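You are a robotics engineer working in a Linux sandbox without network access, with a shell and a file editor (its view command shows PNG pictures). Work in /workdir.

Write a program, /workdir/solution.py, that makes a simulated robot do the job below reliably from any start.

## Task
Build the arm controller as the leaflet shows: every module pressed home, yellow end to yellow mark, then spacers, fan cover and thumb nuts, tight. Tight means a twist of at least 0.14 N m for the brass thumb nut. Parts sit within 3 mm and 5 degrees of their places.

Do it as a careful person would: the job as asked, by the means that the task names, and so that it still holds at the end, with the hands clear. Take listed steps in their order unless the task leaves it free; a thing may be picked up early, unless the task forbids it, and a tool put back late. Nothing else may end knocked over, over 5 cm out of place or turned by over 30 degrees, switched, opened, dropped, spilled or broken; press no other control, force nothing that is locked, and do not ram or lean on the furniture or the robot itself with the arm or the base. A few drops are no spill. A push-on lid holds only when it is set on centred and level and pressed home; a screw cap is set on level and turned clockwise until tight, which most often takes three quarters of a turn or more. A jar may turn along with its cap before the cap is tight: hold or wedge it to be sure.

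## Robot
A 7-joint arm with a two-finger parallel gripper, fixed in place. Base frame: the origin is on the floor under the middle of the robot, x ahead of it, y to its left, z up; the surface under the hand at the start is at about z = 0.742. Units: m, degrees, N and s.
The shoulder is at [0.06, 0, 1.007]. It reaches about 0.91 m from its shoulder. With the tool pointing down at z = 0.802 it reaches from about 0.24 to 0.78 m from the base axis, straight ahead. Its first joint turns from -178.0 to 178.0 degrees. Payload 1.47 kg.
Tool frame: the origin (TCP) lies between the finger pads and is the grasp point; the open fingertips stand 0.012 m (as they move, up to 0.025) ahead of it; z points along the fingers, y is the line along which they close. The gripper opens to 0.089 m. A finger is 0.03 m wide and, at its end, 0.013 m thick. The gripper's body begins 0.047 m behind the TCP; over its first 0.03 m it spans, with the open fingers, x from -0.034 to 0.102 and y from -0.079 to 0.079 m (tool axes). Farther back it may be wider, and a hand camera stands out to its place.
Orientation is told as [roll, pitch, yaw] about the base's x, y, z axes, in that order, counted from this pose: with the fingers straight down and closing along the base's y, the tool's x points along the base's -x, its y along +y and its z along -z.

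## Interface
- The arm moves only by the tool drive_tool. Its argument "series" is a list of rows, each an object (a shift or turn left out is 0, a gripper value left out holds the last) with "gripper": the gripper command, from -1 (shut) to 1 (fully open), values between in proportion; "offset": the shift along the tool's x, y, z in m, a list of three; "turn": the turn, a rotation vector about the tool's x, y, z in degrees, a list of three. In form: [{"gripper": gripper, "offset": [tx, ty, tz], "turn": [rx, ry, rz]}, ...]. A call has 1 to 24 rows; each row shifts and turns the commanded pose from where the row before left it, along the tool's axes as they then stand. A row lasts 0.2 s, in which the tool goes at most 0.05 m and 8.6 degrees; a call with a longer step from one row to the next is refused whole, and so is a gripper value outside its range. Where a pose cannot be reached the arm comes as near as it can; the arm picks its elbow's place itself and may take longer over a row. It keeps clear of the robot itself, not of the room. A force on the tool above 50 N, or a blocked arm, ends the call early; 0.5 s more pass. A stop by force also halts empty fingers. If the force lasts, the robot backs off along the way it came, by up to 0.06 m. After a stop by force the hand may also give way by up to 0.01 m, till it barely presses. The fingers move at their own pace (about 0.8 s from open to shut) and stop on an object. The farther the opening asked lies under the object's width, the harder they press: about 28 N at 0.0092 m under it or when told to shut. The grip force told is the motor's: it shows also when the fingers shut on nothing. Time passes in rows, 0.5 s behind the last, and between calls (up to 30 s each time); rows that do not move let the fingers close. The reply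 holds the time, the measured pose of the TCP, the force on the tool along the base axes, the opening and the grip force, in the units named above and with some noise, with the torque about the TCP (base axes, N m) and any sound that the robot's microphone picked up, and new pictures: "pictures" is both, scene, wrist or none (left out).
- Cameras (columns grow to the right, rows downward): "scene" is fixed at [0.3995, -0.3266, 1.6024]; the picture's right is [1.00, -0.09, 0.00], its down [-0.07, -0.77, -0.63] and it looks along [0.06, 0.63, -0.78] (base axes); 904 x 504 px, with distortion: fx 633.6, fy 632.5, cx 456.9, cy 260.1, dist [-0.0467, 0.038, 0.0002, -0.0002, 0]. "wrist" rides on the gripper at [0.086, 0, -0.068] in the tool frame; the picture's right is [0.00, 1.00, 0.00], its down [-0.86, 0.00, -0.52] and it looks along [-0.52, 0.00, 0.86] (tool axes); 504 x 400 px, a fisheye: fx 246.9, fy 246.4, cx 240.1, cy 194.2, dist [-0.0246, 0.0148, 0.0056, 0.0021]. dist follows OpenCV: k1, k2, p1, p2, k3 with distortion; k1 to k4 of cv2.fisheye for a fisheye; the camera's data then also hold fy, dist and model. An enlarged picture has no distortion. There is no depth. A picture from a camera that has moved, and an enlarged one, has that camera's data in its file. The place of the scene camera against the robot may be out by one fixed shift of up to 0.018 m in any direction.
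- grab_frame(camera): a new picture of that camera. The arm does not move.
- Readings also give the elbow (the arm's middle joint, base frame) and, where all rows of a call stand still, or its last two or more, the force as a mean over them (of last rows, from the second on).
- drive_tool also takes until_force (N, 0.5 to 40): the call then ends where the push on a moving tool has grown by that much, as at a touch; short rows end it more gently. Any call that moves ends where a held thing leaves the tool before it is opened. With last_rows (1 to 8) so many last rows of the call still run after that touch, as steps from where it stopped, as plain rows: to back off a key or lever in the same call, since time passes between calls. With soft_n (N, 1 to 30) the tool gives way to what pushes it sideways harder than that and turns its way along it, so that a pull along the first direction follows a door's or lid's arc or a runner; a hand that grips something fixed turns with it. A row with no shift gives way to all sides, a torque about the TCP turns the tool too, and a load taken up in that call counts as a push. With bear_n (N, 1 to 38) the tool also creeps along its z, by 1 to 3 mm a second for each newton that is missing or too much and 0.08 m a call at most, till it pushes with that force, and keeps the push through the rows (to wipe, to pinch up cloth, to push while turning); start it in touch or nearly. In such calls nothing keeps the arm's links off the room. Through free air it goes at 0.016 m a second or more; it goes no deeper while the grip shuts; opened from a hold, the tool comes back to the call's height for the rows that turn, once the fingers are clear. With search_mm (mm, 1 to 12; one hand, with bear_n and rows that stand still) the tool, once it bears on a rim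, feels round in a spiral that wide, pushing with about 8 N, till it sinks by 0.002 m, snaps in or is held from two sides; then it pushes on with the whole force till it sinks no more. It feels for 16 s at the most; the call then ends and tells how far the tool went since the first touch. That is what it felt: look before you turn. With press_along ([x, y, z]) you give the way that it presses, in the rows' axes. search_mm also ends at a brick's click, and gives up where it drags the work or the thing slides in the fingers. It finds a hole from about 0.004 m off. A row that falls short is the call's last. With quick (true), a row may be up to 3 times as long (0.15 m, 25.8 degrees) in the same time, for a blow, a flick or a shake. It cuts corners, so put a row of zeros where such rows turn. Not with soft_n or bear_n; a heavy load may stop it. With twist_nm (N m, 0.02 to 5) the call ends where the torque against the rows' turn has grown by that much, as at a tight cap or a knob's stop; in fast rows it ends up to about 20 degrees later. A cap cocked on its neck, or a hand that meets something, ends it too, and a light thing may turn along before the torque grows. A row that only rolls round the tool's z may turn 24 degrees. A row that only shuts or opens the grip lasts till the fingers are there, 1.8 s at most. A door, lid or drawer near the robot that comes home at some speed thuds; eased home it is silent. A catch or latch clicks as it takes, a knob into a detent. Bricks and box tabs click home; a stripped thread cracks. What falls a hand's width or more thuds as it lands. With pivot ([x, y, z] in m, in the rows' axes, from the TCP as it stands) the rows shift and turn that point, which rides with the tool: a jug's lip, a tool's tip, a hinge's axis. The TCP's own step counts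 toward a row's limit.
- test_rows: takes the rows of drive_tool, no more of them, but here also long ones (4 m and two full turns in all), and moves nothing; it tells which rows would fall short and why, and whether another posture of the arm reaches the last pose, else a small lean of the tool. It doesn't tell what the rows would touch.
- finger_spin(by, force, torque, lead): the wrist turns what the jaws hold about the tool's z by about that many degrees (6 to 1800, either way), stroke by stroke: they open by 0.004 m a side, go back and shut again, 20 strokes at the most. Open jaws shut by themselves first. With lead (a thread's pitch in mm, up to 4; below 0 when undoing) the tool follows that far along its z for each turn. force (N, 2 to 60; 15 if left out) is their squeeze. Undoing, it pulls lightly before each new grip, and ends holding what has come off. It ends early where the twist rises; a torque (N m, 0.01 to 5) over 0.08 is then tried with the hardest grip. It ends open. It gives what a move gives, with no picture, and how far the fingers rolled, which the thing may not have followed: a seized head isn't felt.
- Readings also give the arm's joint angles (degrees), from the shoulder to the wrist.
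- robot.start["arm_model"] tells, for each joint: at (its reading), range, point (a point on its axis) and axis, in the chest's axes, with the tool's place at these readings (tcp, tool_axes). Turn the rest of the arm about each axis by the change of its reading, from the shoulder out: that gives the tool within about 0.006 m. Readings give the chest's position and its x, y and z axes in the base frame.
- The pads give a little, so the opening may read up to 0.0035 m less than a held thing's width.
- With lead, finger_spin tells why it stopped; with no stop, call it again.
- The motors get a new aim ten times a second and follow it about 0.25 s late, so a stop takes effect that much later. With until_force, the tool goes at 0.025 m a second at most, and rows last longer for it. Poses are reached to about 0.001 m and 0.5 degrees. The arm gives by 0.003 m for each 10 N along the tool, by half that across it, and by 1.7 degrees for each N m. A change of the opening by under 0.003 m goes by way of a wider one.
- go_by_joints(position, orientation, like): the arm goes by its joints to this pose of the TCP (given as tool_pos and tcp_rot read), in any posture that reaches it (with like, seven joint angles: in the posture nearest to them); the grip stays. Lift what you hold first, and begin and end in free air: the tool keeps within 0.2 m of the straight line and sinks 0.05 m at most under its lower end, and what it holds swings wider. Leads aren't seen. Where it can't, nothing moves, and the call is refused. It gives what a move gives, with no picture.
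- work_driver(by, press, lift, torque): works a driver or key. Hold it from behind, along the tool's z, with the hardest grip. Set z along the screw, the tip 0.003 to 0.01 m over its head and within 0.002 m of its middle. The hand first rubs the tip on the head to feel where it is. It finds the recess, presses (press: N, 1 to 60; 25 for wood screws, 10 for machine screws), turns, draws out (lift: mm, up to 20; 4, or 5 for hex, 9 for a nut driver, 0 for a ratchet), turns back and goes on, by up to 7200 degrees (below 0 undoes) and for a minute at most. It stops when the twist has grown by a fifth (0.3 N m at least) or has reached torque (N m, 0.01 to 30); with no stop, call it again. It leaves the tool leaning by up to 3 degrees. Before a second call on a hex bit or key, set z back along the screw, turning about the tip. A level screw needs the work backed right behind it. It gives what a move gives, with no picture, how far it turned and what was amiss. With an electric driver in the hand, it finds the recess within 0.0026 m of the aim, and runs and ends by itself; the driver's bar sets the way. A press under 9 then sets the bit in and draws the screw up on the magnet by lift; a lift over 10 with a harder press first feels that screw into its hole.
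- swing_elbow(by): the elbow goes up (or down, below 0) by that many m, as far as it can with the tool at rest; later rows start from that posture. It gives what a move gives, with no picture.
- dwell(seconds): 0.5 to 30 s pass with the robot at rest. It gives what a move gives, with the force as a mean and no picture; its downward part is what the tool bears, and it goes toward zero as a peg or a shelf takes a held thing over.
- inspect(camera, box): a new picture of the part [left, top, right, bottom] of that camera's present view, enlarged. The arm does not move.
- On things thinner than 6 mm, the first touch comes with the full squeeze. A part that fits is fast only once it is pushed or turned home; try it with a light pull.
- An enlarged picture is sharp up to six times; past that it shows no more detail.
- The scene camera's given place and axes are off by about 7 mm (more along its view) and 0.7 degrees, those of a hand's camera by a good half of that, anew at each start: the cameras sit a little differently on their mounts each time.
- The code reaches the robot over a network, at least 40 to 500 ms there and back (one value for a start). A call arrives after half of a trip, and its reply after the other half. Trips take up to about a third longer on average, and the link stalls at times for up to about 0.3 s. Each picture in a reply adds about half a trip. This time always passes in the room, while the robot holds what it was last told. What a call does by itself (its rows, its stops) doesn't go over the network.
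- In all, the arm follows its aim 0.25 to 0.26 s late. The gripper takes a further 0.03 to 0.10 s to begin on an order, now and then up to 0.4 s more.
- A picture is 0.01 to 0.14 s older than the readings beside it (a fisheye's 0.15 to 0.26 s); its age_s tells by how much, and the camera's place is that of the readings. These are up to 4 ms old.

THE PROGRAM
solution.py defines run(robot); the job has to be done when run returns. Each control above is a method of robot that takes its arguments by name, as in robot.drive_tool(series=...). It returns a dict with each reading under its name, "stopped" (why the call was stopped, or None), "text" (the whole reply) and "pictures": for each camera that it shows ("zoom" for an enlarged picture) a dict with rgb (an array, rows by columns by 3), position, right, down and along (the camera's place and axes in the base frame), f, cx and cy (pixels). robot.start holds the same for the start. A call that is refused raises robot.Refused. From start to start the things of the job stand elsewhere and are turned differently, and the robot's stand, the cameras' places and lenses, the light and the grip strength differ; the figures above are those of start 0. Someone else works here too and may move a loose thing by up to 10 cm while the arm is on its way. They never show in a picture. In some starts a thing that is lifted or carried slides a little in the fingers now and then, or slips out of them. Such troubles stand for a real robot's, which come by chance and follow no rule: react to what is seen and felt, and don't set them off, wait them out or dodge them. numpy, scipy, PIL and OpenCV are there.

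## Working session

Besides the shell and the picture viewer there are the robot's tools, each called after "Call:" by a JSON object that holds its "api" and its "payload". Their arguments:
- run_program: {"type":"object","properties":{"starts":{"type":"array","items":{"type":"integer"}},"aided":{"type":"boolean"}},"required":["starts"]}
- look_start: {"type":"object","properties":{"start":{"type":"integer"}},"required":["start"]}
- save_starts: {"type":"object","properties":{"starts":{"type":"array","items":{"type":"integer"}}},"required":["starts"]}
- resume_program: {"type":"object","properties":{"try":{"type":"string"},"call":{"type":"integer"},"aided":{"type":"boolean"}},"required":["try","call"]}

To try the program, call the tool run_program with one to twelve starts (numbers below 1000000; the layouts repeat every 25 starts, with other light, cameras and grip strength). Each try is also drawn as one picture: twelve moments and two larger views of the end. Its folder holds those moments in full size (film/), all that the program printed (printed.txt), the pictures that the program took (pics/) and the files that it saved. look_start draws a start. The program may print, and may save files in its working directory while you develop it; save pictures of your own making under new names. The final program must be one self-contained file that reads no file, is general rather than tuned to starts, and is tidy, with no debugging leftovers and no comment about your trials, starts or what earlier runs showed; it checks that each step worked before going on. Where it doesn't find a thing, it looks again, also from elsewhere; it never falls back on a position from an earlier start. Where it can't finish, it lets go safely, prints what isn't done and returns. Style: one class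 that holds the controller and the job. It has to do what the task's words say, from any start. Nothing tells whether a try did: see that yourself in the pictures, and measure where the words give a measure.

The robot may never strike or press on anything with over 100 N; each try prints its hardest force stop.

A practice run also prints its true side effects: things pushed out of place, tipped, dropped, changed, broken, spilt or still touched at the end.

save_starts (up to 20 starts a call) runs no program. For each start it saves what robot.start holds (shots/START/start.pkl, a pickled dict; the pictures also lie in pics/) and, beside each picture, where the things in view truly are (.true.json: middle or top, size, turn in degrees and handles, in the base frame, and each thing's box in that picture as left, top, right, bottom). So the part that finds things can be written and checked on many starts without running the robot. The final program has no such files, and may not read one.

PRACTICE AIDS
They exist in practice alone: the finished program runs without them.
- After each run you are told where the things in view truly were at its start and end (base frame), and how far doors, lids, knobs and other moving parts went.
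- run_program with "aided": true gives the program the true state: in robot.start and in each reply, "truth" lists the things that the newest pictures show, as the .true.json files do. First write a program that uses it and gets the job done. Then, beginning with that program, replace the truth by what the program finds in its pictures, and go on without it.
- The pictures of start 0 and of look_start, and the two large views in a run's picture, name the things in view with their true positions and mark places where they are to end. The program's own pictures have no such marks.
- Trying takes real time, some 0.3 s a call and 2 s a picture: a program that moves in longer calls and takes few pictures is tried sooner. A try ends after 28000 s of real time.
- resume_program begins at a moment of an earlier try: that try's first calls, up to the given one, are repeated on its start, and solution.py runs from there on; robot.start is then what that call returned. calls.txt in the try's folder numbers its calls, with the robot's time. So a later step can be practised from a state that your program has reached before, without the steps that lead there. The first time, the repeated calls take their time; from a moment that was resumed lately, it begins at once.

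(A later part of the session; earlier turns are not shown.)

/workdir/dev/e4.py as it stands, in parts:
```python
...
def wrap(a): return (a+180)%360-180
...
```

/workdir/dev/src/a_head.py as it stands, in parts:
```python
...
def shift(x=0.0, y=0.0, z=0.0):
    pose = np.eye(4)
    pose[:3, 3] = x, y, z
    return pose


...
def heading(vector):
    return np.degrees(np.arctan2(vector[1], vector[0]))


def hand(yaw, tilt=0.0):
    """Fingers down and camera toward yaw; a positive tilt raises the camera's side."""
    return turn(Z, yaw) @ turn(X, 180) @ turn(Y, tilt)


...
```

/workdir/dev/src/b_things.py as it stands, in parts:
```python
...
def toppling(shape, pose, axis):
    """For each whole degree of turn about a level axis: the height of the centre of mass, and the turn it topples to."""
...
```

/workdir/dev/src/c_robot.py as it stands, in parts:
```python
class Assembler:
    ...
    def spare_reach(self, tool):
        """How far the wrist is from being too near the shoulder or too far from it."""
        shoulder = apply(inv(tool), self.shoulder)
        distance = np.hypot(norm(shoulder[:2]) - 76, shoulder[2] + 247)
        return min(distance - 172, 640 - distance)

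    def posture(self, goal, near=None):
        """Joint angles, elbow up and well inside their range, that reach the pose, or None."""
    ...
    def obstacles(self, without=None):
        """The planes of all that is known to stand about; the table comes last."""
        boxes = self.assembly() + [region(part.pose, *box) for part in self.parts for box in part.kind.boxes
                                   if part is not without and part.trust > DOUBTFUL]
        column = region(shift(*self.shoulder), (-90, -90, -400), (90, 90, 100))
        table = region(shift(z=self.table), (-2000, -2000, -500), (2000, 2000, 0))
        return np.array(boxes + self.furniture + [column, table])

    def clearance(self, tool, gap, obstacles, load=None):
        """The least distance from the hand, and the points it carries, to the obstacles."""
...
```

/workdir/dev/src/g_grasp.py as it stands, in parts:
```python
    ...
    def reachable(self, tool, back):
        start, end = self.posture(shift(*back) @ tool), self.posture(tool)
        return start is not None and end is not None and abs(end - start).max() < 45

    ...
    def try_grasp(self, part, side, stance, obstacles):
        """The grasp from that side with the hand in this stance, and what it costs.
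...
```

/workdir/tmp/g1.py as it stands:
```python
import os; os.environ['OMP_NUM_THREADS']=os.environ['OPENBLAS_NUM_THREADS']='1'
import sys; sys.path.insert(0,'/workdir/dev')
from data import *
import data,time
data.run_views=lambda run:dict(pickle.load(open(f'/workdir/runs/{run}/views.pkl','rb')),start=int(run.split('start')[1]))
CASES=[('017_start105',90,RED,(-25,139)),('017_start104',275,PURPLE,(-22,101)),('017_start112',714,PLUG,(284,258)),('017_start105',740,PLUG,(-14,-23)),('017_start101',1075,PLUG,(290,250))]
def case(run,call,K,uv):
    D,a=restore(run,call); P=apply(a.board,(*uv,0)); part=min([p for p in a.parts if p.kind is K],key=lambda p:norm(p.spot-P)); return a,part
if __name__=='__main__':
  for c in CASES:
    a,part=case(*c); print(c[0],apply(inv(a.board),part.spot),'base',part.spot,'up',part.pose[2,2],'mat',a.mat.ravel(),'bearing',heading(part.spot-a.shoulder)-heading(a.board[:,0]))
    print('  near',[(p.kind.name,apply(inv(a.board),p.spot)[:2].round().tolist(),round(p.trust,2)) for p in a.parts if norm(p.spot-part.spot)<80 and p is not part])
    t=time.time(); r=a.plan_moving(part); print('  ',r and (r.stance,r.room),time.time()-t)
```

```bash
cd /workdir; cat > tmp/g2.py <<'X'
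from g1 import *
from scipy.optimize import differential_evolution as DE
print(len(HAND),len(FINGER))
for c in CASES[int(sys.argv[1])::2]:
    a,part=case(*c); shape,pose=part.kind,part.pose; ob=a.obstacles(part); print(c,flush=True)
    for line,yaw in product(pose[:3,:3].T,(90,-90)):
        if abs(line[2])>.5: continue
        side=Record(yaw=heading(line)+yaw,slope=100*abs(line[2])); side.heights,side.ends=toppling(shape,pose,hand(side.yaw)[:3,1])
        t=time.time()
        r=DE(lambda x:a.try_grasp(part,side,x,ob).cost,list(zip([-40,-110,-45,-25,2,-25,0],[75,110,45,25,25,25,1])),popsize=6,maxiter=40,polish=False,seed=0,tol=0)
        p=a.try_grasp(part,side,r.x,ob); T=pose@p.tool; way=[shift(*(k*p.back))@T for k in (0,.3,1)]; j=a.posture(T)
        print('  ',round(wrap(side.yaw-heading(part.spot-a.shoulder))),r.x.round(1).tolist(),'room%.1f cost%.0f lean%.0f fall%.1f'%(p.room,p.cost,p.lean,p.fall),'tab%.1f'%a.clearance(T,p.opening,ob[-1:]),'reach',[round(a.spare_reach(w),1) for w in way[::2]],'clr',[round(a.clearance(w,p.opening,ob[:-1]),1) for w in way[::2]],a.reachable(T,p.back),j is not None and j[[3,6]].round(),'%.0fs'%(time.time()-t),flush=True)
X
cd tmp; (python3 g2.py 0 > o0 2>&1 &  python3 g2.py 1 > o1 2>&1; wait); sed 's/np.float64//g' o0 o1
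```

```text
1052 412
('017_start105', 90, namespace(name='red driver', solids=[namespace(corners=array([[[ 10.15,  -6.05,   0.  ],
        [-10.15,  -6.05,   0.  ],
        [-10.15,  -6.65,   0.  ],
        [ 10.15,  -6.65,   0.  ]],

       [[ 10.15,  -6.05,   6.  ],
        [-10.15,  -6.05,   6.  ],
        [-10.15,  -6.65,   6.  ],
        [ 10.15,  -6.65,   6.  ]]]), planes=array([[  0.  ,   1.  ,   0.  ,   6.05],
       [ -1.  ,  -0.  ,   0.  , -10.15],
       [  0.  ,  -1.  ,   0.  ,  -6.65],
       [  1.  ,  -0.  ,   0.  , -10.15],
       [  0.  ,   0.  ,   1.  ,  -6.  ],
       [  0.  ,   0.  ,  -1.  ,   0.  ]]), low=0, high=6, colour='pins', round=False), namespace(corners=array([[[ 10.15,  -5.1 ,   6.  ],
        [-10.15,  -5.1 ,   6.  ],
        [-10.15,  -7.6 ,   6.  ],
        [ 10.15,  -7.6 ,   6.  ]],

       [[ 10.15,  -5.1 ,   8.5 ],
        [-10.15,  -5.1 ,   8.5 ],
        [-10.15,  -7.6 ,   8.5 ],
        [ 10.15,  -7.6 ,   8.5 ]]]), planes=array([[  0.  ,   1.  ,   0.  ,   5.1 ],
       [ -1.  ,  -0.  ,   0.  , -10.15],
       [  0.  ,  -1.  ,   0.  ,  -7.6 ],
       [  1.  ,  -0.  ,   0.  , -10.15],
       [  0.  ,   0.  ,   1.  ,  -8.5 ],
       [  0.  ,   0.  ,  -1.  ,   6.  ]]), low=6, high=8.5, colour='black', round=False), namespace(corners=array([[[ 10.15,   6.65,   0.  ],
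        [-10.15,   6.65,   0.  ],
        [-10.15,   6.05,   0.  ],
        [ 10.15,   6.05,   0.  ]],

       [[ 10.15,   6.65,   6.  ],
        [-10.15,   6.65,   6.  ],
        [-10.15,   6.05,   6.  ],
        [ 10.15,   6.05,   6.  ]]]), planes=array([[  0.  ,   1.  ,   0.  ,  -6.65],
       [ -1.  ,  -0.  ,   0.  , -10.15],
       [  0.  ,  -1.  ,   0.  ,   6.05],
       [  1.  ,  -0.  ,   0.  , -10.15],
       [  0.  ,   0.  ,   1.  ,  -6.  ],
       [  0.  ,   0.  ,  -1.  ,   0.  ]]), low=0, high=6, colour='pins', round=False), namespace(corners=array([[[ 10.15,   7.6 ,   6.  ],
        [-10.15,   7.6 ,   6.  ],
        [-10.15,   5.1 ,   6.  ],
        [ 10.15,   5.1 ,   6.  ]],

       [[ 10.15,   7.6 ,   8.5 ],
        [-10.15,   7.6 ,   8.5 ],
        [-10.15,   5.1 ,   8.5 ],
        [ 10.15,   5.1 ,   8.5 ]]]), planes=array([[  0.  ,   1.  ,   0.  ,  -7.6 ],
       [ -1.  ,  -0.  ,   0.  , -10.15],
       [  0.  ,  -1.  ,   0.  ,   5.1 ],
       [  1.  ,  -0.  ,   0.  , -10.15],
       [  0.  ,   0.  ,   1.  ,  -8.5 ],
       [  0.  ,   0.  ,  -1.  ,   6.  ]]), low=6, high=8.5, colour='black', round=False), namespace(corners=array([[[ 10.5 ,   7.75,   8.5 ],
        [-10.5 ,   7.75,   8.5 ],
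        [-10.5 ,  -7.75,   8.5 ],
        [ 10.5 ,  -7.75,   8.5 ]],

       [[ 10.5 ,   7.75,  10.1 ],
        [-10.5 ,   7.75,  10.1 ],
        [-10.5 ,  -7.75,  10.1 ],
        [ 10.5 ,  -7.75,  10.1 ]]]), planes=array([[  0.  ,   1.  ,   0.  ,  -7.75],
       [ -1.  ,  -0.  ,   0.  , -10.5 ],
       [  0.  ,  -1.  ,   0.  ,  -7.75],
       [  1.  ,  -0.  ,   0.  , -10.5 ],
       [  0.  ,   0.  ,   1.  , -10.1 ],
       [  0.  ,   0.  ,  -1.  ,   8.5 ]]), low=8.5, high=10.1, colour='red', round=False), namespace(corners=array([[[ -7.17,   5.  ,  10.1 ],
        [-10.03,   5.  ,  10.1 ],
        [-10.03,  -5.  ,  10.1 ],
        [ -7.17,  -5.  ,  10.1 ]],

       [[ -7.17,   5.  ,  10.2 ],
        [-10.03,   5.  ,  10.2 ],
        [-10.03,  -5.  ,  10.2 ],
        [ -7.17,  -5.  ,  10.2 ]]]), planes=array([[  0.  ,   1.  ,   0.  ,  -5.  ],
       [ -1.  ,  -0.  ,   0.  , -10.03],
       [  0.  ,  -1.  ,   0.  ,  -5.  ],
       [  1.  ,  -0.  ,   0.  ,   7.17],
       [  0.  ,   0.  ,   1.  , -10.2 ],
       [  0.  ,   0.  ,  -1.  ,  10.1 ]]), low=10.1, high=10.2, colour='yellow', round=False), namespace(corners=array([[[ 8.5,  5.2, 10.1],
        [-4.5,  5.2, 10.1],
        [-4.5, -5.2, 10.1],
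        [ 8.5, -5.2, 10.1]],

       [[ 8.5,  5.2, 13. ],
        [-4.5,  5.2, 13. ],
        [-4.5, -5.2, 13. ],
        [ 8.5, -5.2, 13. ]]]), planes=array([[  0. ,   1. ,   0. ,  -5.2],
       [ -1. ,  -0. ,   0. ,  -4.5],
       [  0. ,  -1. ,   0. ,  -5.2],
       [  1. ,  -0. ,   0. ,  -8.5],
       [  0. ,   0. ,   1. , -13. ],
       [  0. ,   0. ,  -1. ,  10.1]]), low=10.1, high=13, colour='metal', round=False), namespace(corners=array([[[ 8.5 , -4.18, 13.  ],
        [-4.5 , -4.18, 13.  ],
        [-4.5 , -5.22, 13.  ],
        [ 8.5 , -5.22, 13.  ]],

       [[ 8.5 , -4.18, 21.8 ],
        [-4.5 , -4.18, 21.8 ],
        [-4.5 , -5.22, 21.8 ],
        [ 8.5 , -5.22, 21.8 ]]]), planes=array([[  0.  ,   1.  ,   0.  ,   4.18],
       [ -1.  ,  -0.  ,   0.  ,  -4.5 ],
       [  0.  ,  -1.  ,   0.  ,  -5.22],
       [  1.  ,  -0.  ,   0.  ,  -8.5 ],
       [  0.  ,   0.  ,   1.  , -21.8 ],
       [  0.  ,   0.  ,  -1.  ,  13.  ]]), low=13, high=21.8, colour='metal', round=False), namespace(corners=array([[[ 8.5 , -1.83, 13.  ],
        [-4.5 , -1.83, 13.  ],
        [-4.5 , -2.87, 13.  ],
        [ 8.5 , -2.87, 13.  ]],

       [[ 8.5 , -1.83, 21.8 ],
        [-4.5 , -1.83, 21.8 ],
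        [-4.5 , -2.87, 21.8 ],
        [ 8.5 , -2.87, 21.8 ]]]), planes=array([[  0.  ,   1.  ,   0.  ,   1.83],
       [ -1.  ,  -0.  ,   0.  ,  -4.5 ],
       [  0.  ,  -1.  ,   0.  ,  -2.87],
       [  1.  ,  -0.  ,   0.  ,  -8.5 ],
       [  0.  ,   0.  ,   1.  , -21.8 ],
       [  0.  ,   0.  ,  -1.  ,  13.  ]]), low=13, high=21.8, colour='metal', round=False), namespace(corners=array([[[ 8.5 ,  0.52, 13.  ],
        [-4.5 ,  0.52, 13.  ],
        [-4.5 , -0.52, 13.  ],
        [ 8.5 , -0.52, 13.  ]],

       [[ 8.5 ,  0.52, 21.8 ],
        [-4.5 ,  0.52, 21.8 ],
        [-4.5 , -0.52, 21.8 ],
        [ 8.5 , -0.52, 21.8 ]]]), planes=array([[  0.  ,   1.  ,   0.  ,  -0.52],
       [ -1.  ,  -0.  ,   0.  ,  -4.5 ],
       [  0.  ,  -1.  ,   0.  ,  -0.52],
       [  1.  ,  -0.  ,   0.  ,  -8.5 ],
       [  0.  ,   0.  ,   1.  , -21.8 ],
       [  0.  ,   0.  ,  -1.  ,  13.  ]]), low=13, high=21.8, colour='metal', round=False), namespace(corners=array([[[ 8.5 ,  2.87, 13.  ],
        [-4.5 ,  2.87, 13.  ],
        [-4.5 ,  1.83, 13.  ],
        [ 8.5 ,  1.83, 13.  ]],

       [[ 8.5 ,  2.87, 21.8 ],
        [-4.5 ,  2.87, 21.8 ],
        [-4.5 ,  1.83, 21.8 ],
        [ 8.5 ,  1.83, 21.8 ]]]), planes=array([[  0.  ,   1.  ,   0.  ,  -2.87],
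       [ -1.  ,  -0.  ,   0.  ,  -4.5 ],
       [  0.  ,  -1.  ,   0.  ,   1.83],
       [  1.  ,  -0.  ,   0.  ,  -8.5 ],
       [  0.  ,   0.  ,   1.  , -21.8 ],
       [  0.  ,   0.  ,  -1.  ,  13.  ]]), low=13, high=21.8, colour='metal', round=False), namespace(corners=array([[[ 8.5 ,  5.22, 13.  ],
        [-4.5 ,  5.22, 13.  ],
        [-4.5 ,  4.18, 13.  ],
        [ 8.5 ,  4.18, 13.  ]],

       [[ 8.5 ,  5.22, 21.8 ],
        [-4.5 ,  5.22, 21.8 ],
        [-4.5 ,  4.18, 21.8 ],
        [ 8.5 ,  4.18, 21.8 ]]]), planes=array([[  0.  ,   1.  ,   0.  ,  -5.22],
       [ -1.  ,  -0.  ,   0.  ,  -4.5 ],
       [  0.  ,  -1.  ,   0.  ,   4.18],
       [  1.  ,  -0.  ,   0.  ,  -8.5 ],
       [  0.  ,   0.  ,   1.  , -21.8 ],
       [  0.  ,   0.  ,  -1.  ,  13.  ]]), low=13, high=21.8, colour='metal', round=False)], turns=1, corners=array([[ 10.15,  -6.05,   0.  ],
       [-10.15,  -6.05,   0.  ],
       [-10.15,  -6.65,   0.  ],
       [ 10.15,  -6.65,   0.  ],
       [ 10.15,  -6.05,   6.  ],
       [-10.15,  -6.05,   6.  ],
       [-10.15,  -6.65,   6.  ],
       [ 10.15,  -6.65,   6.  ],
       [ 10.15,  -5.1 ,   6.  ],
       [-10.15,  -5.1 ,   6.  ],
       [-10.15,  -7.6 ,   6.  ],
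       [ 10.15,  -7.6 ,   6.  ],
       [ 10.15,  -5.1 ,   8.5 ],
       [-10.15,  -5.1 ,   8.5 ],
       [-10.15,  -7.6 ,   8.5 ],
       [ 10.15,  -7.6 ,   8.5 ],
       [ 10.15,   6.65,   0.  ],
       [-10.15,   6.65,   0.  ],
       [-10.15,   6.05,   0.  ],
       [ 10.15,   6.05,   0.  ],
       [ 10.15,   6.65,   6.  ],
       [-10.15,   6.65,   6.  ],
       [-10.15,   6.05,   6.  ],
       [ 10.15,   6.05,   6.  ],
       [ 10.15,   7.6 ,   6.  ],
       [-10.15,   7.6 ,   6.  ],
       [-10.15,   5.1 ,   6.  ],
       [ 10.15,   5.1 ,   6.  ],
       [ 10.15,   7.6 ,   8.5 ],
       [-10.15,   7.6 ,   8.5 ],
       [-10.15,   5.1 ,   8.5 ],
       [ 10.15,   5.1 ,   8.5 ],
       [ 10.5 ,   7.75,   8.5 ],
       [-10.5 ,   7.75,   8.5 ],
       [-10.5 ,  -7.75,   8.5 ],
       [ 10.5 ,  -7.75,   8.5 ],
       [ 10.5 ,   7.75,  10.1 ],
       [-10.5 ,   7.75,  10.1 ],
       [-10.5 ,  -7.75,  10.1 ],
       [ 10.5 ,  -7.75,  10.1 ],
       [ -7.17,   5.  ,  10.1 ],
       [-10.03,   5.  ,  10.1 ],
       [-10.03,  -5.  ,  10.1 ],
       [ -7.17,  -5.  ,  10.1 ],
       [ -7.17,   5.  ,  10.2 ],
       [-10.03,   5.  ,  10.2 ],
       [-10.03,  -5.  ,  10.2 ],
       [ -7.17,  -5.  ,  10.2 ],
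       [  8.5 ,   5.2 ,  10.1 ],
       [ -4.5 ,   5.2 ,  10.1 ],
       [ -4.5 ,  -5.2 ,  10.1 ],
       [  8.5 ,  -5.2 ,  10.1 ],
       [  8.5 ,   5.2 ,  13.  ],
       [ -4.5 ,   5.2 ,  13.  ],
       [ -4.5 ,  -5.2 ,  13.  ],
       [  8.5 ,  -5.2 ,  13.  ],
       [  8.5 ,  -4.18,  13.  ],
       [ -4.5 ,  -4.18,  13.  ],
       [ -4.5 ,  -5.22,  13.  ],
       [  8.5 ,  -5.22,  13.  ],
       [  8.5 ,  -4.18,  21.8 ],
       [ -4.5 ,  -4.18,  21.8 ],
       [ -4.5 ,  -5.22,  21.8 ],
       [  8.5 ,  -5.22,  21.8 ],
       [  8.5 ,  -1.83,  13.  ],
       [ -4.5 ,  -1.83,  13.  ],
       [ -4.5 ,  -2.87,  13.  ],
       [  8.5 ,  -2.87,  13.  ],
       [  8.5 ,  -1.83,  21.8 ],
       [ -4.5 ,  -1.83,  21.8 ],
       [ -4.5 ,  -2.87,  21.8 ],
       [  8.5 ,  -2.87,  21.8 ],
       [  8.5 ,   0.52,  13.  ],
       [ -4.5 ,   0.52,  13.  ],
       [ -4.5 ,  -0.52,  13.  ],
       [  8.5 ,  -0.52,  13.  ],
       [  8.5 ,   0.52,  21.8 ],
       [ -4.5 ,   0.52,  21.8 ],
       [ -4.5 ,  -0.52,  21.8 ],
       [  8.5 ,  -0.52,  21.8 ],
       [  8.5 ,   2.87,  13.  ],
       [ -4.5 ,   2.87,  13.  ],
       [ -4.5 ,   1.83,  13.  ],
       [  8.5 ,   1.83,  13.  ],
       [  8.5 ,   2.87,  21.8 ],
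       [ -4.5 ,   2.87,  21.8 ],
       [ -4.5 ,   1.83,  21.8 ],
       [  8.5 ,   1.83,  21.8 ],
       [  8.5 ,   5.22,  13.  ],
       [ -4.5 ,   5.22,  13.  ],
       [ -4.5 ,   4.18,  13.  ],
       [  8.5 ,   4.18,  13.  ],
       [  8.5 ,   5.22,  21.8 ],
       [ -4.5 ,   5.22,  21.8 ],
       [ -4.5 ,   4.18,  21.8 ],
       [  8.5 ,   4.18,  21.8 ]]), edges=[array([[-8.89, -6.35,  0.75],
       [-8.89, -6.35,  2.25],
       [-8.89, -6.35,  3.75],
       ...,
       [ 8.5 ,  4.18, 18.13],
       [ 8.5 ,  4.18, 19.6 ],
       [ 8.5 ,  4.18, 21.07]], shape=(750, 3)), array([[0., 0., 1.],
       [0., 0., 1.],
       [0., 0., 1.],
       ...,
       [0., 0., 1.],
       [0., 0., 1.],
       [0., 0., 1.]], shape=(750, 3)), array([[[ 0.,  0.,  0.,  0.],
        [ 0.,  0.,  0.,  0.]],

       [[ 0.,  0.,  0.,  0.],
        [ 0.,  0.,  0.,  0.]],

       [[ 0.,  0.,  0.,  0.],
        [ 0.,  0.,  0.,  0.]],

       ...,

       [[ 0., -0.,  0.,  0.],
        [ 0., -0.,  0., -0.]],

       [[ 0., -0.,  0.,  0.],
        [ 0., -0.,  0., -0.]],

       [[ 0., -0.,  0.,  0.],
        [ 0., -0.,  0., -0.]]], shape=(750, 2, 4))], middle=array([ 0. ,  0. , 10.9]), size=array([21. , 15.5, 21.8]), boxes=[(array([-10.5 ,  -7.75,   0.  ]), array([10.5 ,  7.75, 21.8 ]))], warm=False, balance=array([ 1.02, -0.  , 11.53]), colours={'red', 'yellow', 'black', 'metal'}, skin=array([[-10.5 ,  -7.75,   0.  ],
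       [-10.5 ,  -7.75,   2.73],
       [-10.5 ,  -7.75,   5.45],
       [-10.5 ,  -7.75,   8.18],
       [-10.5 ,  -7.75,  10.9 ],
       [-10.5 ,  -7.75,  13.62],
       [-10.5 ,  -7.75,  16.35],
       [-10.5 ,  -7.75,  19.07],
       [-10.5 ,  -7.75,  21.8 ],
       [-10.5 ,  -5.17,   0.  ],
       [-10.5 ,  -5.17,   2.73],
       [-10.5 ,  -5.17,   5.45],
       [-10.5 ,  -5.17,   8.18],
       [-10.5 ,  -5.17,  10.9 ],
       [-10.5 ,  -5.17,  13.62],
       [-10.5 ,  -5.17,  16.35],
       [-10.5 ,  -5.17,  19.07],
       [-10.5 ,  -5.17,  21.8 ],
       [-10.5 ,  -2.58,   0.  ],
       [-10.5 ,  -2.58,   2.73],
       [-10.5 ,  -2.58,   5.45],
       [-10.5 ,  -2.58,   8.18],
       [-10.5 ,  -2.58,  10.9 ],
       [-10.5 ,  -2.58,  13.62],
       [-10.5 ,  -2.58,  16.35],
       [-10.5 ,  -2.58,  19.07],
       [-10.5 ,  -2.58,  21.8 ],
       [-10.5 ,   0.  ,   0.  ],
       [-10.5 ,   0.  ,   2.73],
       [-10.5 ,   0.  ,   5.45],
       [-10.5 ,   0.  ,   8.18],
       [-10.5 ,   0.  ,  10.9 ],
       [-10.5 ,   0.  ,  13.62],
       [-10.5 ,   0.  ,  16.35],
       [-10.5 ,   0.  ,  19.07],
       [-10.5 ,   0.  ,  21.8 ],
       [-10.5 ,   2.58,   0.  ],
       [-10.5 ,   2.58,   2.73],
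       [-10.5 ,   2.58,   5.45],
       [-10.5 ,   2.58,   8.18],
       [-10.5 ,   2.58,  10.9 ],
       [-10.5 ,   2.58,  13.62],
       [-10.5 ,   2.58,  16.35],
       [-10.5 ,   2.58,  19.07],
       [-10.5 ,   2.58,  21.8 ],
       [-10.5 ,   5.17,   0.  ],
       [-10.5 ,   5.17,   2.73],
       [-10.5 ,   5.17,   5.45],
       [-10.5 ,   5.17,   8.18],
       [-10.5 ,   5.17,  10.9 ],
       [-10.5 ,   5.17,  13.62],
       [-10.5 ,   5.17,  16.35],
       [-10.5 ,   5.17,  19.07],
       [-10.5 ,   5.17,  21.8 ],
       [-10.5 ,   7.75,   0.  ],
       [-10.5 ,   7.75,   2.73],
       [-10.5 ,   7.75,   5.45],
       [-10.5 ,   7.75,   8.18],
       [-10.5 ,   7.75,  10.9 ],
       [-10.5 ,   7.75,  13.62],
       [-10.5 ,   7.75,  16.35],
       [-10.5 ,   7.75,  19.07],
       [-10.5 ,   7.75,  21.8 ],
       [ -7.88,  -7.75,   0.  ],
       [ -7.88,  -7.75,   2.73],
       [ -7.88,  -7.75,   5.45],
       [ -7.88,  -7.75,   8.18],
       [ -7.88,  -7.75,  10.9 ],
       [ -7.88,  -7.75,  13.62],
       [ -7.88,  -7.75,  16.35],
       [ -7.88,  -7.75,  19.07],
       [ -7.88,  -7.75,  21.8 ],
       [ -7.88,  -5.17,   0.  ],
       [ -7.88,  -5.17,  21.8 ],
       [ -7.88,  -2.58,   0.  ],
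       [ -7.88,  -2.58,  21.8 ],
       [ -7.88,   0.  ,   0.  ],
       [ -7.88,   0.  ,  21.8 ],
       [ -7.88,   2.58,   0.  ],
       [ -7.88,   2.58,  21.8 ],
       [ -7.88,   5.17,   0.  ],
       [ -7.88,   5.17,  21.8 ],
       [ -7.88,   7.75,   0.  ],
       [ -7.88,   7.75,   2.73],
       [ -7.88,   7.75,   5.45],
       [ -7.88,   7.75,   8.18],
       [ -7.88,   7.75,  10.9 ],
       [ -7.88,   7.75,  13.62],
       [ -7.88,   7.75,  16.35],
       [ -7.88,   7.75,  19.07],
       [ -7.88,   7.75,  21.8 ],
       [ -5.25,  -7.75,   0.  ],
       [ -5.25,  -7.75,   2.73],
       [ -5.25,  -7.75,   5.45],
       [ -5.25,  -7.75,   8.18],
       [ -5.25,  -7.75,  10.9 ],
       [ -5.25,  -7.75,  13.62],
       [ -5.25,  -7.75,  16.35],
       [ -5.25,  -7.75,  19.07],
       [ -5.25,  -7.75,  21.8 ],
       [ -5.25,  -5.17,   0.  ],
       [ -5.25,  -5.17,  21.8 ],
       [ -5.25,  -2.58,   0.  ],
       [ -5.25,  -2.58,  21.8 ],
       [ -5.25,   0.  ,   0.  ],
       [ -5.25,   0.  ,  21.8 ],
       [ -5.25,   2.58,   0.  ],
       [ -5.25,   2.58,  21.8 ],
       [ -5.25,   5.17,   0.  ],
       [ -5.25,   5.17,  21.8 ],
       [ -5.25,   7.75,   0.  ],
       [ -5.25,   7.75,   2.73],
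       [ -5.25,   7.75,   5.45],
       [ -5.25,   7.75,   8.18],
< truncated lines 397-4904 >
...      [ 1.  ,  0.  ,  0.  ],
       [ 1.  ,  0.  ,  0.  ],
       [ 1.  ,  0.  ,  0.  ],
       [ 1.  ,  0.  ,  0.  ],
       [ 1.  ,  0.  ,  0.  ],
       [ 1.  ,  0.  ,  0.  ],
       [ 1.  ,  0.  ,  0.  ],
       [ 1.  ,  0.  ,  0.  ],
       [ 1.  ,  0.  ,  0.  ],
       [ 1.  ,  0.  ,  0.  ],
       [ 1.  ,  0.  ,  0.  ],
       [ 1.  ,  0.  ,  0.  ],
       [ 1.  ,  0.  ,  0.  ],
       [ 1.  ,  0.  ,  0.  ],
       [ 1.  ,  0.  ,  0.  ],
       [ 1.  ,  0.  ,  0.  ],
       [ 1.  ,  0.  ,  0.  ],
       [ 1.  ,  0.  ,  0.  ],
       [ 1.  ,  0.  ,  0.  ],
       [ 1.  ,  0.  ,  0.  ],
       [ 1.  ,  0.  ,  0.  ],
       [ 1.  ,  0.  ,  0.  ],
       [ 0.  ,  0.  ,  1.  ],
       [ 0.  ,  0.  ,  1.  ],
       [ 0.  ,  0.  ,  1.  ],
       [ 0.  ,  0.  ,  1.  ],
       [ 0.  ,  0.  ,  1.  ],
       [ 0.  ,  0.  ,  1.  ],
       [ 0.  ,  0.  ,  1.  ],
       [ 0.  ,  0.  ,  1.  ],
       [ 0.  ,  0.  ,  1.  ],
       [ 0.  ,  0.  ,  1.  ],
       [ 0.13,  0.99,  0.  ],
       [-0.13,  0.99,  0.  ],
       [-0.38,  0.92,  0.  ],
       [-0.61,  0.79,  0.  ],
       [-0.79,  0.61,  0.  ],
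       [-0.92,  0.38,  0.  ],
       [-0.99,  0.13,  0.  ],
       [-0.99, -0.13,  0.  ],
       [-0.92, -0.38,  0.  ],
       [-0.79, -0.61,  0.  ],
       [-0.61, -0.79,  0.  ],
       [-0.38, -0.92,  0.  ],
       [-0.13, -0.99,  0.  ],
       [ 0.13, -0.99,  0.  ],
       [ 0.38, -0.92,  0.  ],
       [ 0.61, -0.79,  0.  ],
       [ 0.79, -0.61,  0.  ],
       [ 0.92, -0.38,  0.  ],
       [ 0.99, -0.13,  0.  ],
       [ 0.99,  0.13,  0.  ],
       [ 0.92,  0.38,  0.  ],
       [ 0.79,  0.61,  0.  ],
       [ 0.61,  0.79,  0.  ],
       [ 0.38,  0.92,  0.  ],
       [ 0.13,  0.99,  0.  ],
       [-0.13,  0.99,  0.  ],
       [-0.38,  0.92,  0.  ],
       [-0.61,  0.79,  0.  ],
       [-0.79,  0.61,  0.  ],
       [-0.92,  0.38,  0.  ],
       [-0.99,  0.13,  0.  ],
       [-0.99, -0.13,  0.  ],
       [-0.92, -0.38,  0.  ],
       [-0.79, -0.61,  0.  ],
       [-0.61, -0.79,  0.  ],
       [-0.38, -0.92,  0.  ],
       [-0.13, -0.99,  0.  ],
       [ 0.13, -0.99,  0.  ],
       [ 0.38, -0.92,  0.  ],
       [ 0.61, -0.79,  0.  ],
       [ 0.79, -0.61,  0.  ],
       [ 0.92, -0.38,  0.  ],
       [ 0.99, -0.13,  0.  ],
       [ 0.99,  0.13,  0.  ],
       [ 0.92,  0.38,  0.  ],
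       [ 0.79,  0.61,  0.  ],
       [ 0.61,  0.79,  0.  ],
       [ 0.38,  0.92,  0.  ],
       [ 0.13,  0.99,  0.  ],
       [-0.13,  0.99,  0.  ],
       [-0.38,  0.92,  0.  ],
       [-0.61,  0.79,  0.  ],
       [-0.79,  0.61,  0.  ],
       [-0.92,  0.38,  0.  ],
       [-0.99,  0.13,  0.  ],
       [-0.99, -0.13,  0.  ],
       [-0.92, -0.38,  0.  ],
       [-0.79, -0.61,  0.  ],
       [-0.61, -0.79,  0.  ],
       [-0.38, -0.92,  0.  ],
       [-0.13, -0.99,  0.  ],
       [ 0.13, -0.99,  0.  ],
       [ 0.38, -0.92,  0.  ],
       [ 0.61, -0.79,  0.  ],
       [ 0.79, -0.61,  0.  ],
       [ 0.92, -0.38,  0.  ],
       [ 0.99, -0.13,  0.  ],
       [ 0.99,  0.13,  0.  ],
       [ 0.92,  0.38,  0.  ],
       [ 0.79,  0.61,  0.  ],
       [ 0.61,  0.79,  0.  ],
       [ 0.38,  0.92,  0.  ]]), array([[[0., 0., 0., 0.],
        [0., 0., 0., 0.]],

       [[0., 0., 0., 0.],
        [0., 0., 0., 0.]],

       [[0., 0., 0., 0.],
        [0., 0., 0., 0.]],

       ...,

       [[0., 0., 0., 0.],
        [0., 0., 0., 0.]],

       [[0., 0., 0., 0.],
        [0., 0., 0., 0.]],

       [[0., 0., 0., 0.],
        [0., 0., 0., 0.]]], shape=(316, 2, 4))], middle=array([ 0.  ,  0.  , 10.35]), size=array([20.7, 14.7, 20.7]), boxes=[(array([-10.35,  -7.35,   0.  ]), array([10.35,  7.35, 20.7 ]))], warm=False, balance=array([ 0.  , -0.  , 11.46]), colours={'metal', 'green'}, skin=array([[-10.35,  -7.35,   0.  ],
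       [-10.35,  -7.35,   2.59],
       [-10.35,  -7.35,   5.17],
       [-10.35,  -7.35,   7.76],
       [-10.35,  -7.35,  10.35],
       [-10.35,  -7.35,  12.94],
       [-10.35,  -7.35,  15.52],
       [-10.35,  -7.35,  18.11],
       [-10.35,  -7.35,  20.7 ],
       [-10.35,  -4.9 ,   0.  ],
       [-10.35,  -4.9 ,   2.59],
       [-10.35,  -4.9 ,   5.17],
       [-10.35,  -4.9 ,   7.76],
       [-10.35,  -4.9 ,  10.35],
       [-10.35,  -4.9 ,  12.94],
       [-10.35,  -4.9 ,  15.52],
       [-10.35,  -4.9 ,  18.11],
       [-10.35,  -4.9 ,  20.7 ],
       [-10.35,  -2.45,   0.  ],
       [-10.35,  -2.45,   2.59],
       [-10.35,  -2.45,   5.17],
       [-10.35,  -2.45,   7.76],
       [-10.35,  -2.45,  10.35],
       [-10.35,  -2.45,  12.94],
       [-10.35,  -2.45,  15.52],
       [-10.35,  -2.45,  18.11],
       [-10.35,  -2.45,  20.7 ],
       [-10.35,   0.  ,   0.  ],
       [-10.35,   0.  ,   2.59],
       [-10.35,   0.  ,   5.17],
       [-10.35,   0.  ,   7.76],
       [-10.35,   0.  ,  10.35],
       [-10.35,   0.  ,  12.94],
       [-10.35,   0.  ,  15.52],
       [-10.35,   0.  ,  18.11],
       [-10.35,   0.  ,  20.7 ],
       [-10.35,   2.45,   0.  ],
       [-10.35,   2.45,   2.59],
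       [-10.35,   2.45,   5.17],
       [-10.35,   2.45,   7.76],
       [-10.35,   2.45,  10.35],
       [-10.35,   2.45,  12.94],
       [-10.35,   2.45,  15.52],
       [-10.35,   2.45,  18.11],
       [-10.35,   2.45,  20.7 ],
       [-10.35,   4.9 ,   0.  ],
       [-10.35,   4.9 ,   2.59],
       [-10.35,   4.9 ,   5.17],
       [-10.35,   4.9 ,   7.76],
       [-10.35,   4.9 ,  10.35],
       [-10.35,   4.9 ,  12.94],
       [-10.35,   4.9 ,  15.52],
       [-10.35,   4.9 ,  18.11],
       [-10.35,   4.9 ,  20.7 ],
       [-10.35,   7.35,   0.  ],
       [-10.35,   7.35,   2.59],
       [-10.35,   7.35,   5.17],
       [-10.35,   7.35,   7.76],
       [-10.35,   7.35,  10.35],
       [-10.35,   7.35,  12.94],
       [-10.35,   7.35,  15.52],
       [-10.35,   7.35,  18.11],
       [-10.35,   7.35,  20.7 ],
       [ -7.76,  -7.35,   0.  ],
       [ -7.76,  -7.35,   2.59],
       [ -7.76,  -7.35,   5.17],
       [ -7.76,  -7.35,   7.76],
       [ -7.76,  -7.35,  10.35],
       [ -7.76,  -7.35,  12.94],
       [ -7.76,  -7.35,  15.52],
       [ -7.76,  -7.35,  18.11],
       [ -7.76,  -7.35,  20.7 ],
       [ -7.76,  -4.9 ,   0.  ],
       [ -7.76,  -4.9 ,  20.7 ],
       [ -7.76,  -2.45,   0.  ],
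       [ -7.76,  -2.45,  20.7 ],
       [ -7.76,   0.  ,   0.  ],
       [ -7.76,   0.  ,  20.7 ],
       [ -7.76,   2.45,   0.  ],
       [ -7.76,   2.45,  20.7 ],
       [ -7.76,   4.9 ,   0.  ],
       [ -7.76,   4.9 ,  20.7 ],
       [ -7.76,   7.35,   0.  ],
       [ -7.76,   7.35,   2.59],
       [ -7.76,   7.35,   5.17],
       [ -7.76,   7.35,   7.76],
       [ -7.76,   7.35,  10.35],
       [ -7.76,   7.35,  12.94],
       [ -7.76,   7.35,  15.52],
       [ -7.76,   7.35,  18.11],
       [ -7.76,   7.35,  20.7 ],
       [ -5.17,  -7.35,   0.  ],
       [ -5.17,  -7.35,   2.59],
       [ -5.17,  -7.35,   5.17],
       [ -5.17,  -7.35,   7.76],
       [ -5.17,  -7.35,  10.35],
       [ -5.17,  -7.35,  12.94],
       [ -5.17,  -7.35,  15.52],
       [ -5.17,  -7.35,  18.11],
       [ -5.17,  -7.35,  20.7 ],
       [ -5.17,  -4.9 ,   0.  ],
       [ -5.17,  -4.9 ,  20.7 ],
       [ -5.17,  -2.45,   0.  ],
       [ -5.17,  -2.45,  20.7 ],
       [ -5.17,   0.  ,   0.  ],
       [ -5.17,   0.  ,  20.7 ],
       [ -5.17,   2.45,   0.  ],
       [ -5.17,   2.45,  20.7 ],
       [ -5.17,   4.9 ,   0.  ],
       [ -5.17,   4.9 ,  20.7 ],
       [ -5.17,   7.35,   0.  ],
       [ -5.17,   7.35,   2.59],
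       [ -5.17,   7.35,   5.17],
       [ -5.17,   7.35,   7.76],
       [ -5.17,   7.35,  10.35],
       [ -5.17,   7.35,  12.94],
       [ -5.17,   7.35,  15.52],
       [ -5.17,   7.35,  18.11],
       [ -5.17,   7.35,  20.7 ],
       [ -2.59,  -7.35,   0.  ],
       [ -2.59,  -7.35,   2.59],
       [ -2.59,  -7.35,   5.17],
       [ -2.59,  -7.35,   7.76],
       [ -2.59,  -7.35,  10.35],
       [ -2.59,  -7.35,  12.94],
       [ -2.59,  -7.35,  15.52],
       [ -2.59,  -7.35,  18.11],
       [ -2.59,  -7.35,  20.7 ],
       [ -2.59,  -4.9 ,   0.  ],
       [ -2.59,  -4.9 ,  20.7 ],
       [ -2.59,  -2.45,   0.  ],
       [ -2.59,  -2.45,  20.7 ],
       [ -2.59,   0.  ,   0.  ],
       [ -2.59,   0.  ,  20.7 ],
       [ -2.59,   2.45,   0.  ],
       [ -2.59,   2.45,  20.7 ],
       [ -2.59,   4.9 ,   0.  ],
       [ -2.59,   4.9 ,  20.7 ],
       [ -2.59,   7.35,   0.  ],
       [ -2.59,   7.35,   2.59],
       [ -2.59,   7.35,   5.17],
       [ -2.59,   7.35,   7.76],
       [ -2.59,   7.35,  10.35],
       [ -2.59,   7.35,  12.94],
       [ -2.59,   7.35,  15.52],
       [ -2.59,   7.35,  18.11],
       [ -2.59,   7.35,  20.7 ],
       [  0.  ,  -7.35,   0.  ],
       [  0.  ,  -7.35,   2.59],
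       [  0.  ,  -7.35,   5.17],
       [  0.  ,  -7.35,   7.76],
       [  0.  ,  -7.35,  10.35],
       [  0.  ,  -7.35,  12.94],
       [  0.  ,  -7.35,  15.52],
       [  0.  ,  -7.35,  18.11],
       [  0.  ,  -7.35,  20.7 ],
       [  0.  ,  -4.9 ,   0.  ],
       [  0.  ,  -4.9 ,  20.7 ],
       [  0.  ,  -2.45,   0.  ],
       [  0.  ,  -2.45,  20.7 ],
       [  0.  ,   0.  ,   0.  ],
       [  0.  ,   0.  ,  20.7 ],
       [  0.  ,   2.45,   0.  ],
       [  0.  ,   2.45,  20.7 ],
       [  0.  ,   4.9 ,   0.  ],
       [  0.  ,   4.9 ,  20.7 ],
       [  0.  ,   7.35,   0.  ],
       [  0.  ,   7.35,   2.59],
       [  0.  ,   7.35,   5.17],
       [  0.  ,   7.35,   7.76],
       [  0.  ,   7.35,  10.35],
       [  0.  ,   7.35,  12.94],
       [  0.  ,   7.35,  15.52],
       [  0.  ,   7.35,  18.11],
       [  0.  ,   7.35,  20.7 ],
       [  2.59,  -7.35,   0.  ],
       [  2.59,  -7.35,   2.59],
       [  2.59,  -7.35,   5.17],
       [  2.59,  -7.35,   7.76],
       [  2.59,  -7.35,  10.35],
       [  2.59,  -7.35,  12.94],
       [  2.59,  -7.35,  15.52],
       [  2.59,  -7.35,  18.11],
       [  2.59,  -7.35,  20.7 ],
       [  2.59,  -4.9 ,   0.  ],
       [  2.59,  -4.9 ,  20.7 ],
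       [  2.59,  -2.45,   0.  ],
       [  2.59,  -2.45,  20.7 ],
       [  2.59,   0.  ,   0.  ],
       [  2.59,   0.  ,  20.7 ],
       [  2.59,   2.45,   0.  ],
       [  2.59,   2.45,  20.7 ],
       [  2.59,   4.9 ,   0.  ],
       [  2.59,   4.9 ,  20.7 ],
       [  2.59,   7.35,   0.  ],
       [  2.59,   7.35,   2.59],
       [  2.59,   7.35,   5.17],
       [  2.59,   7.35,   7.76],
       [  2.59,   7.35,  10.35],
       [  2.59,   7.35,  12.94],
       [  2.59,   7.35,  15.52],
       [  2.59,   7.35,  18.11],
       [  2.59,   7.35,  20.7 ],
       [  5.17,  -7.35,   0.  ],
       [  5.17,  -7.35,   2.59],
       [  5.17,  -7.35,   5.17],
       [  5.17,  -7.35,   7.76],
       [  5.17,  -7.35,  10.35],
       [  5.17,  -7.35,  12.94],
       [  5.17,  -7.35,  15.52],
       [  5.17,  -7.35,  18.11],
       [  5.17,  -7.35,  20.7 ],
       [  5.17,  -4.9 ,   0.  ],
       [  5.17,  -4.9 ,  20.7 ],
       [  5.17,  -2.45,   0.  ],
       [  5.17,  -2.45,  20.7 ],
       [  5.17,   0.  ,   0.  ],
       [  5.17,   0.  ,  20.7 ],
       [  5.17,   2.45,   0.  ],
       [  5.17,   2.45,  20.7 ],
       [  5.17,   4.9 ,   0.  ],
       [  5.17,   4.9 ,  20.7 ],
       [  5.17,   7.35,   0.  ],
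       [  5.17,   7.35,   2.59],
       [  5.17,   7.35,   5.17],
       [  5.17,   7.35,   7.76],
       [  5.17,   7.35,  10.35],
       [  5.17,   7.35,  12.94],
       [  5.17,   7.35,  15.52],
       [  5.17,   7.35,  18.11],
       [  5.17,   7.35,  20.7 ],
       [  7.76,  -7.35,   0.  ],
       [  7.76,  -7.35,   2.59],
       [  7.76,  -7.35,   5.17],
       [  7.76,  -7.35,   7.76],
       [  7.76,  -7.35,  10.35],
       [  7.76,  -7.35,  12.94],
       [  7.76,  -7.35,  15.52],
       [  7.76,  -7.35,  18.11],
       [  7.76,  -7.35,  20.7 ],
       [  7.76,  -4.9 ,   0.  ],
       [  7.76,  -4.9 ,  20.7 ],
       [  7.76,  -2.45,   0.  ],
       [  7.76,  -2.45,  20.7 ],
       [  7.76,   0.  ,   0.  ],
       [  7.76,   0.  ,  20.7 ],
       [  7.76,   2.45,   0.  ],
       [  7.76,   2.45,  20.7 ],
       [  7.76,   4.9 ,   0.  ],
       [  7.76,   4.9 ,  20.7 ],
       [  7.76,   7.35,   0.  ],
       [  7.76,   7.35,   2.59],
       [  7.76,   7.35,   5.17],
       [  7.76,   7.35,   7.76],
       [  7.76,   7.35,  10.35],
       [  7.76,   7.35,  12.94],
       [  7.76,   7.35,  15.52],
       [  7.76,   7.35,  18.11],
       [  7.76,   7.35,  20.7 ],
       [ 10.35,  -7.35,   0.  ],
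       [ 10.35,  -7.35,   2.59],
       [ 10.35,  -7.35,   5.17],
       [ 10.35,  -7.35,   7.76],
       [ 10.35,  -7.35,  10.35],
       [ 10.35,  -7.35,  12.94],
       [ 10.35,  -7.35,  15.52],
       [ 10.35,  -7.35,  18.11],
       [ 10.35,  -7.35,  20.7 ],
       [ 10.35,  -4.9 ,   0.  ],
       [ 10.35,  -4.9 ,   2.59],
       [ 10.35,  -4.9 ,   5.17],
       [ 10.35,  -4.9 ,   7.76],
       [ 10.35,  -4.9 ,  10.35],
       [ 10.35,  -4.9 ,  12.94],
       [ 10.35,  -4.9 ,  15.52],
       [ 10.35,  -4.9 ,  18.11],
       [ 10.35,  -4.9 ,  20.7 ],
       [ 10.35,  -2.45,   0.  ],
       [ 10.35,  -2.45,   2.59],
       [ 10.35,  -2.45,   5.17],
       [ 10.35,  -2.45,   7.76],
       [ 10.35,  -2.45,  10.35],
       [ 10.35,  -2.45,  12.94],
       [ 10.35,  -2.45,  15.52],
       [ 10.35,  -2.45,  18.11],
       [ 10.35,  -2.45,  20.7 ],
       [ 10.35,   0.  ,   0.  ],
       [ 10.35,   0.  ,   2.59],
       [ 10.35,   0.  ,   5.17],
       [ 10.35,   0.  ,   7.76],
       [ 10.35,   0.  ,  10.35],
       [ 10.35,   0.  ,  12.94],
       [ 10.35,   0.  ,  15.52],
       [ 10.35,   0.  ,  18.11],
       [ 10.35,   0.  ,  20.7 ],
       [ 10.35,   2.45,   0.  ],
       [ 10.35,   2.45,   2.59],
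       [ 10.35,   2.45,   5.17],
       [ 10.35,   2.45,   7.76],
       [ 10.35,   2.45,  10.35],
       [ 10.35,   2.45,  12.94],
       [ 10.35,   2.45,  15.52],
       [ 10.35,   2.45,  18.11],
       [ 10.35,   2.45,  20.7 ],
       [ 10.35,   4.9 ,   0.  ],
       [ 10.35,   4.9 ,   2.59],
       [ 10.35,   4.9 ,   5.17],
       [ 10.35,   4.9 ,   7.76],
       [ 10.35,   4.9 ,  10.35],
       [ 10.35,   4.9 ,  12.94],
       [ 10.35,   4.9 ,  15.52],
       [ 10.35,   4.9 ,  18.11],
       [ 10.35,   4.9 ,  20.7 ],
       [ 10.35,   7.35,   0.  ],
       [ 10.35,   7.35,   2.59],
       [ 10.35,   7.35,   5.17],
       [ 10.35,   7.35,   7.76],
       [ 10.35,   7.35,  10.35],
       [ 10.35,   7.35,  12.94],
       [ 10.35,   7.35,  15.52],
       [ 10.35,   7.35,  18.11],
       [ 10.35,   7.35,  20.7 ]]), width=14.7, hold=(0, 10, 0)), (-14, -23))
   -10 [39.1, 19.9, -0.4, -2.4, 7.4, 5.1, 0.7] room0.1 cost227 lean89 fall0.1 tab17.3 reach [(25.6), (5.5)] clr [(0.1), (29.7)] True [150. 153.] 10s
   170 [-18.1, -20.4, 0.0, 1.7, 11.4, -6.7, 0.2] room-0.2 cost242 lean89 fall0.1 tab21.6 reach [(86.9), (80.2)] clr [(-0.2), 30.0] True [ 155. -140.] 9s
   80 [-3.0, 1.5, 6.0, -17.7, 6.0, 0.5, 0.6] room-3.1 cost492 lean108 fall0.0 tab8.5 reach [(82.4), (70.2)] clr [(-3.1), (22.4)] True [155. -51.] 11s
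   -100 [-27.4, 2.2, 34.1, 2.6, 3.9, -7.8, 0.8] room-1.0 cost368 lean108 fall0.6 tab14.1 reach [(211.8), (218.1)] clr [(-1.0), (29.3)] True [130.  33.] 9s
```

```bash
cd /workdir/tmp; sed -i 's/print(c,flush=True)/print("CASE",c[0],c[3],flush=True)/' g2.py; cat o0 o1 | sed 's/np.float64//g' | grep -a " room\|^('017" | cut -c1-175 | sed "s/namespace.*//"
```

```text
('017_start105', 90, 
   -5 [31.3, -3.9, -42.7, 1.3, 2.9, 7.4, 0.6] room0.9 cost202 lean102 fall0.2 tab2.5 reach [(229.8), (229.4)] clr [(0.9), (19.3)] True [120. 108.] 10s
   175 [-33.3, 71.4, -44.9, -1.8, 2.9, -8.3, 0.9] room1.0 cost109 lean0 fall7.0 tab2.3 reach [(230.0), (232.8)] clr [(1.0), (20.2)] True [119. -66.] 9s
   -95 [-0.7, 0.6, 34.6, 0.0, 2.1, -7.0, 0.3] room3.7 cost115 lean101 fall0.0 tab2.4 reach [(151.9), (148.2)] clr [(3.7), (20.4)] True [106.  60.] 8s
   85 [2.9, -0.6, 3.4, -2.7, 3.5, -13.3, 0.4] room1.4 cost153 lean101 fall0.0 tab2.2 reach [(162.6), (161.6)] clr [(1.4), (21.1)] True [109. -94.] 9s
('017_start112', 714, 
   -140 [-39.5, -0.5, -7.9, 9.0, 4.3, -2.7, 1.0] room-1.6 cost155 lean0 fall0.0 tab0.8 reach [(-3.2), (5.9)] clr [(1.9), (11.9)] False False 6s
   40 [68.6, -0.3, -9.5, -0.2, 2.5, 4.0, 0.2] room7.2 cost-116 lean0 fall0.0 tab3.1 reach [(14.5), (52.5)] clr [(11.7), 30.0] True [  46. -120.] 6s
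   -50 [38.9, 1.3, 44.2, 18.3, 8.9, 13.2, 0.4] room-3.8 cost341 lean0 fall0.1 tab0.2 reach [(-4.8), (21.0)] clr [(-3.0), (13.7)] False False 6s
   130 [-38.2, 0.6, 44.8, -17.9, 8.4, -12.8, 0.7] room-3.7 cost333 lean0 fall0.1 tab0.1 reach [(-6.4), (9.1)] clr [(-3.1), (10.8)] False False 6s
('017_start101', 1075, 
   -162 [-26.4, -10.6, -30.4, -18.5, 8.9, -11.6, 0.5] room-2.7 cost268 lean0 fall0.7 tab0.4 reach [(-5.2), (10.7)] clr [(-2.6), (3.4)] False False 5s
   18 [64.9, -0.4, 27.4, 0.3, 2.7, 5.8, 0.9] room3.2 cost-81 lean0 fall0.0 tab3.4 reach [(6.5), (19.3)] clr [(3.5), (21.7)] True [  43. -110.] 5s
   -72 [23.5, 0.5, 45.0, 17.8, 8.5, 11.8, 0.6] room-2.9 cost274 lean0 fall0.0 tab0.4 reach [(-5.7), (9.3)] clr [(-2.5), (4.6)] False False 5s
   108 [-19.7, -4.2, 44.3, -22.3, 10.4, -12.6, 0.4] room-5.5 cost458 lean0 fall0.6 tab-0.1 reach [(-10.9), (7.7)] clr [(-5.5), (18.0)] False False 5s
('017_start104', 275, 
   17 [2.0, 0.8, 32.5, -0.1, 4.9, -4.6, 0.3] room-1.6 cost346 lean102 fall0.1 tab5.6 reach [(147.2), (144.4)] clr [(-1.6), (20.8)] True [104. -52.] 9s
   -163 [15.0, 10.0, 41.9, 0.1, 3.7, 9.2, 0.6] room-0.4 cost284 lean102 fall0.4 tab4.5 reach [(103.7), (97.0)] clr [(-0.3), (22.2)] True [ 91. 133.] 9s
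   -73 [-0.1, 0.0, -6.8, -4.0, 3.7, 8.4, 0.3] room2.0 cost119 lean102 fall0.0 tab2.2 reach [(117.6), (110.3)] clr [(2.0), (20.5)] True [96. 79.] 9s
   107 [0.2, -0.0, -14.4, 1.8, 4.7, -4.7, 0.3] room2.0 cost120 lean102 fall0.0 tab4.3 reach [(129.1), (123.7)] clr [(2.0), (22.5)] True [ 99. -94.] 6s
('017_start105', 740, 
   -10 [39.1, 19.9, -0.4, -2.4, 7.4, 5.1, 0.7] room0.1 cost227 lean89 fall0.1 tab17.3 reach [(25.6), (5.5)] clr [(0.1), (29.7)] True [150. 153.] 10s
   170 [-18.1, -20.4, 0.0, 1.7, 11.4, -6.7, 0.2] room-0.2 cost242 lean89 fall0.1 tab21.6 reach [(86.9), (80.2)] clr [(-0.2), 30.0] True [ 155. -140.] 9s
   80 [-3.0, 1.5, 6.0, -17.7, 6.0, 0.5, 0.6] room-3.1 cost492 lean108 fall0.0 tab8.5 reach [(82.4), (70.2)] clr [(-3.1), (22.4)] True [155. -51.] 11s
   -100 [-27.4, 2.2, 34.1, 2.6, 3.9, -7.8, 0.8] room-1.0 cost368 lean108 fall0.6 tab14.1 reach [(211.8), (218.1)] clr [(-1.0), (29.3)] True [130.  33.] 9s
```

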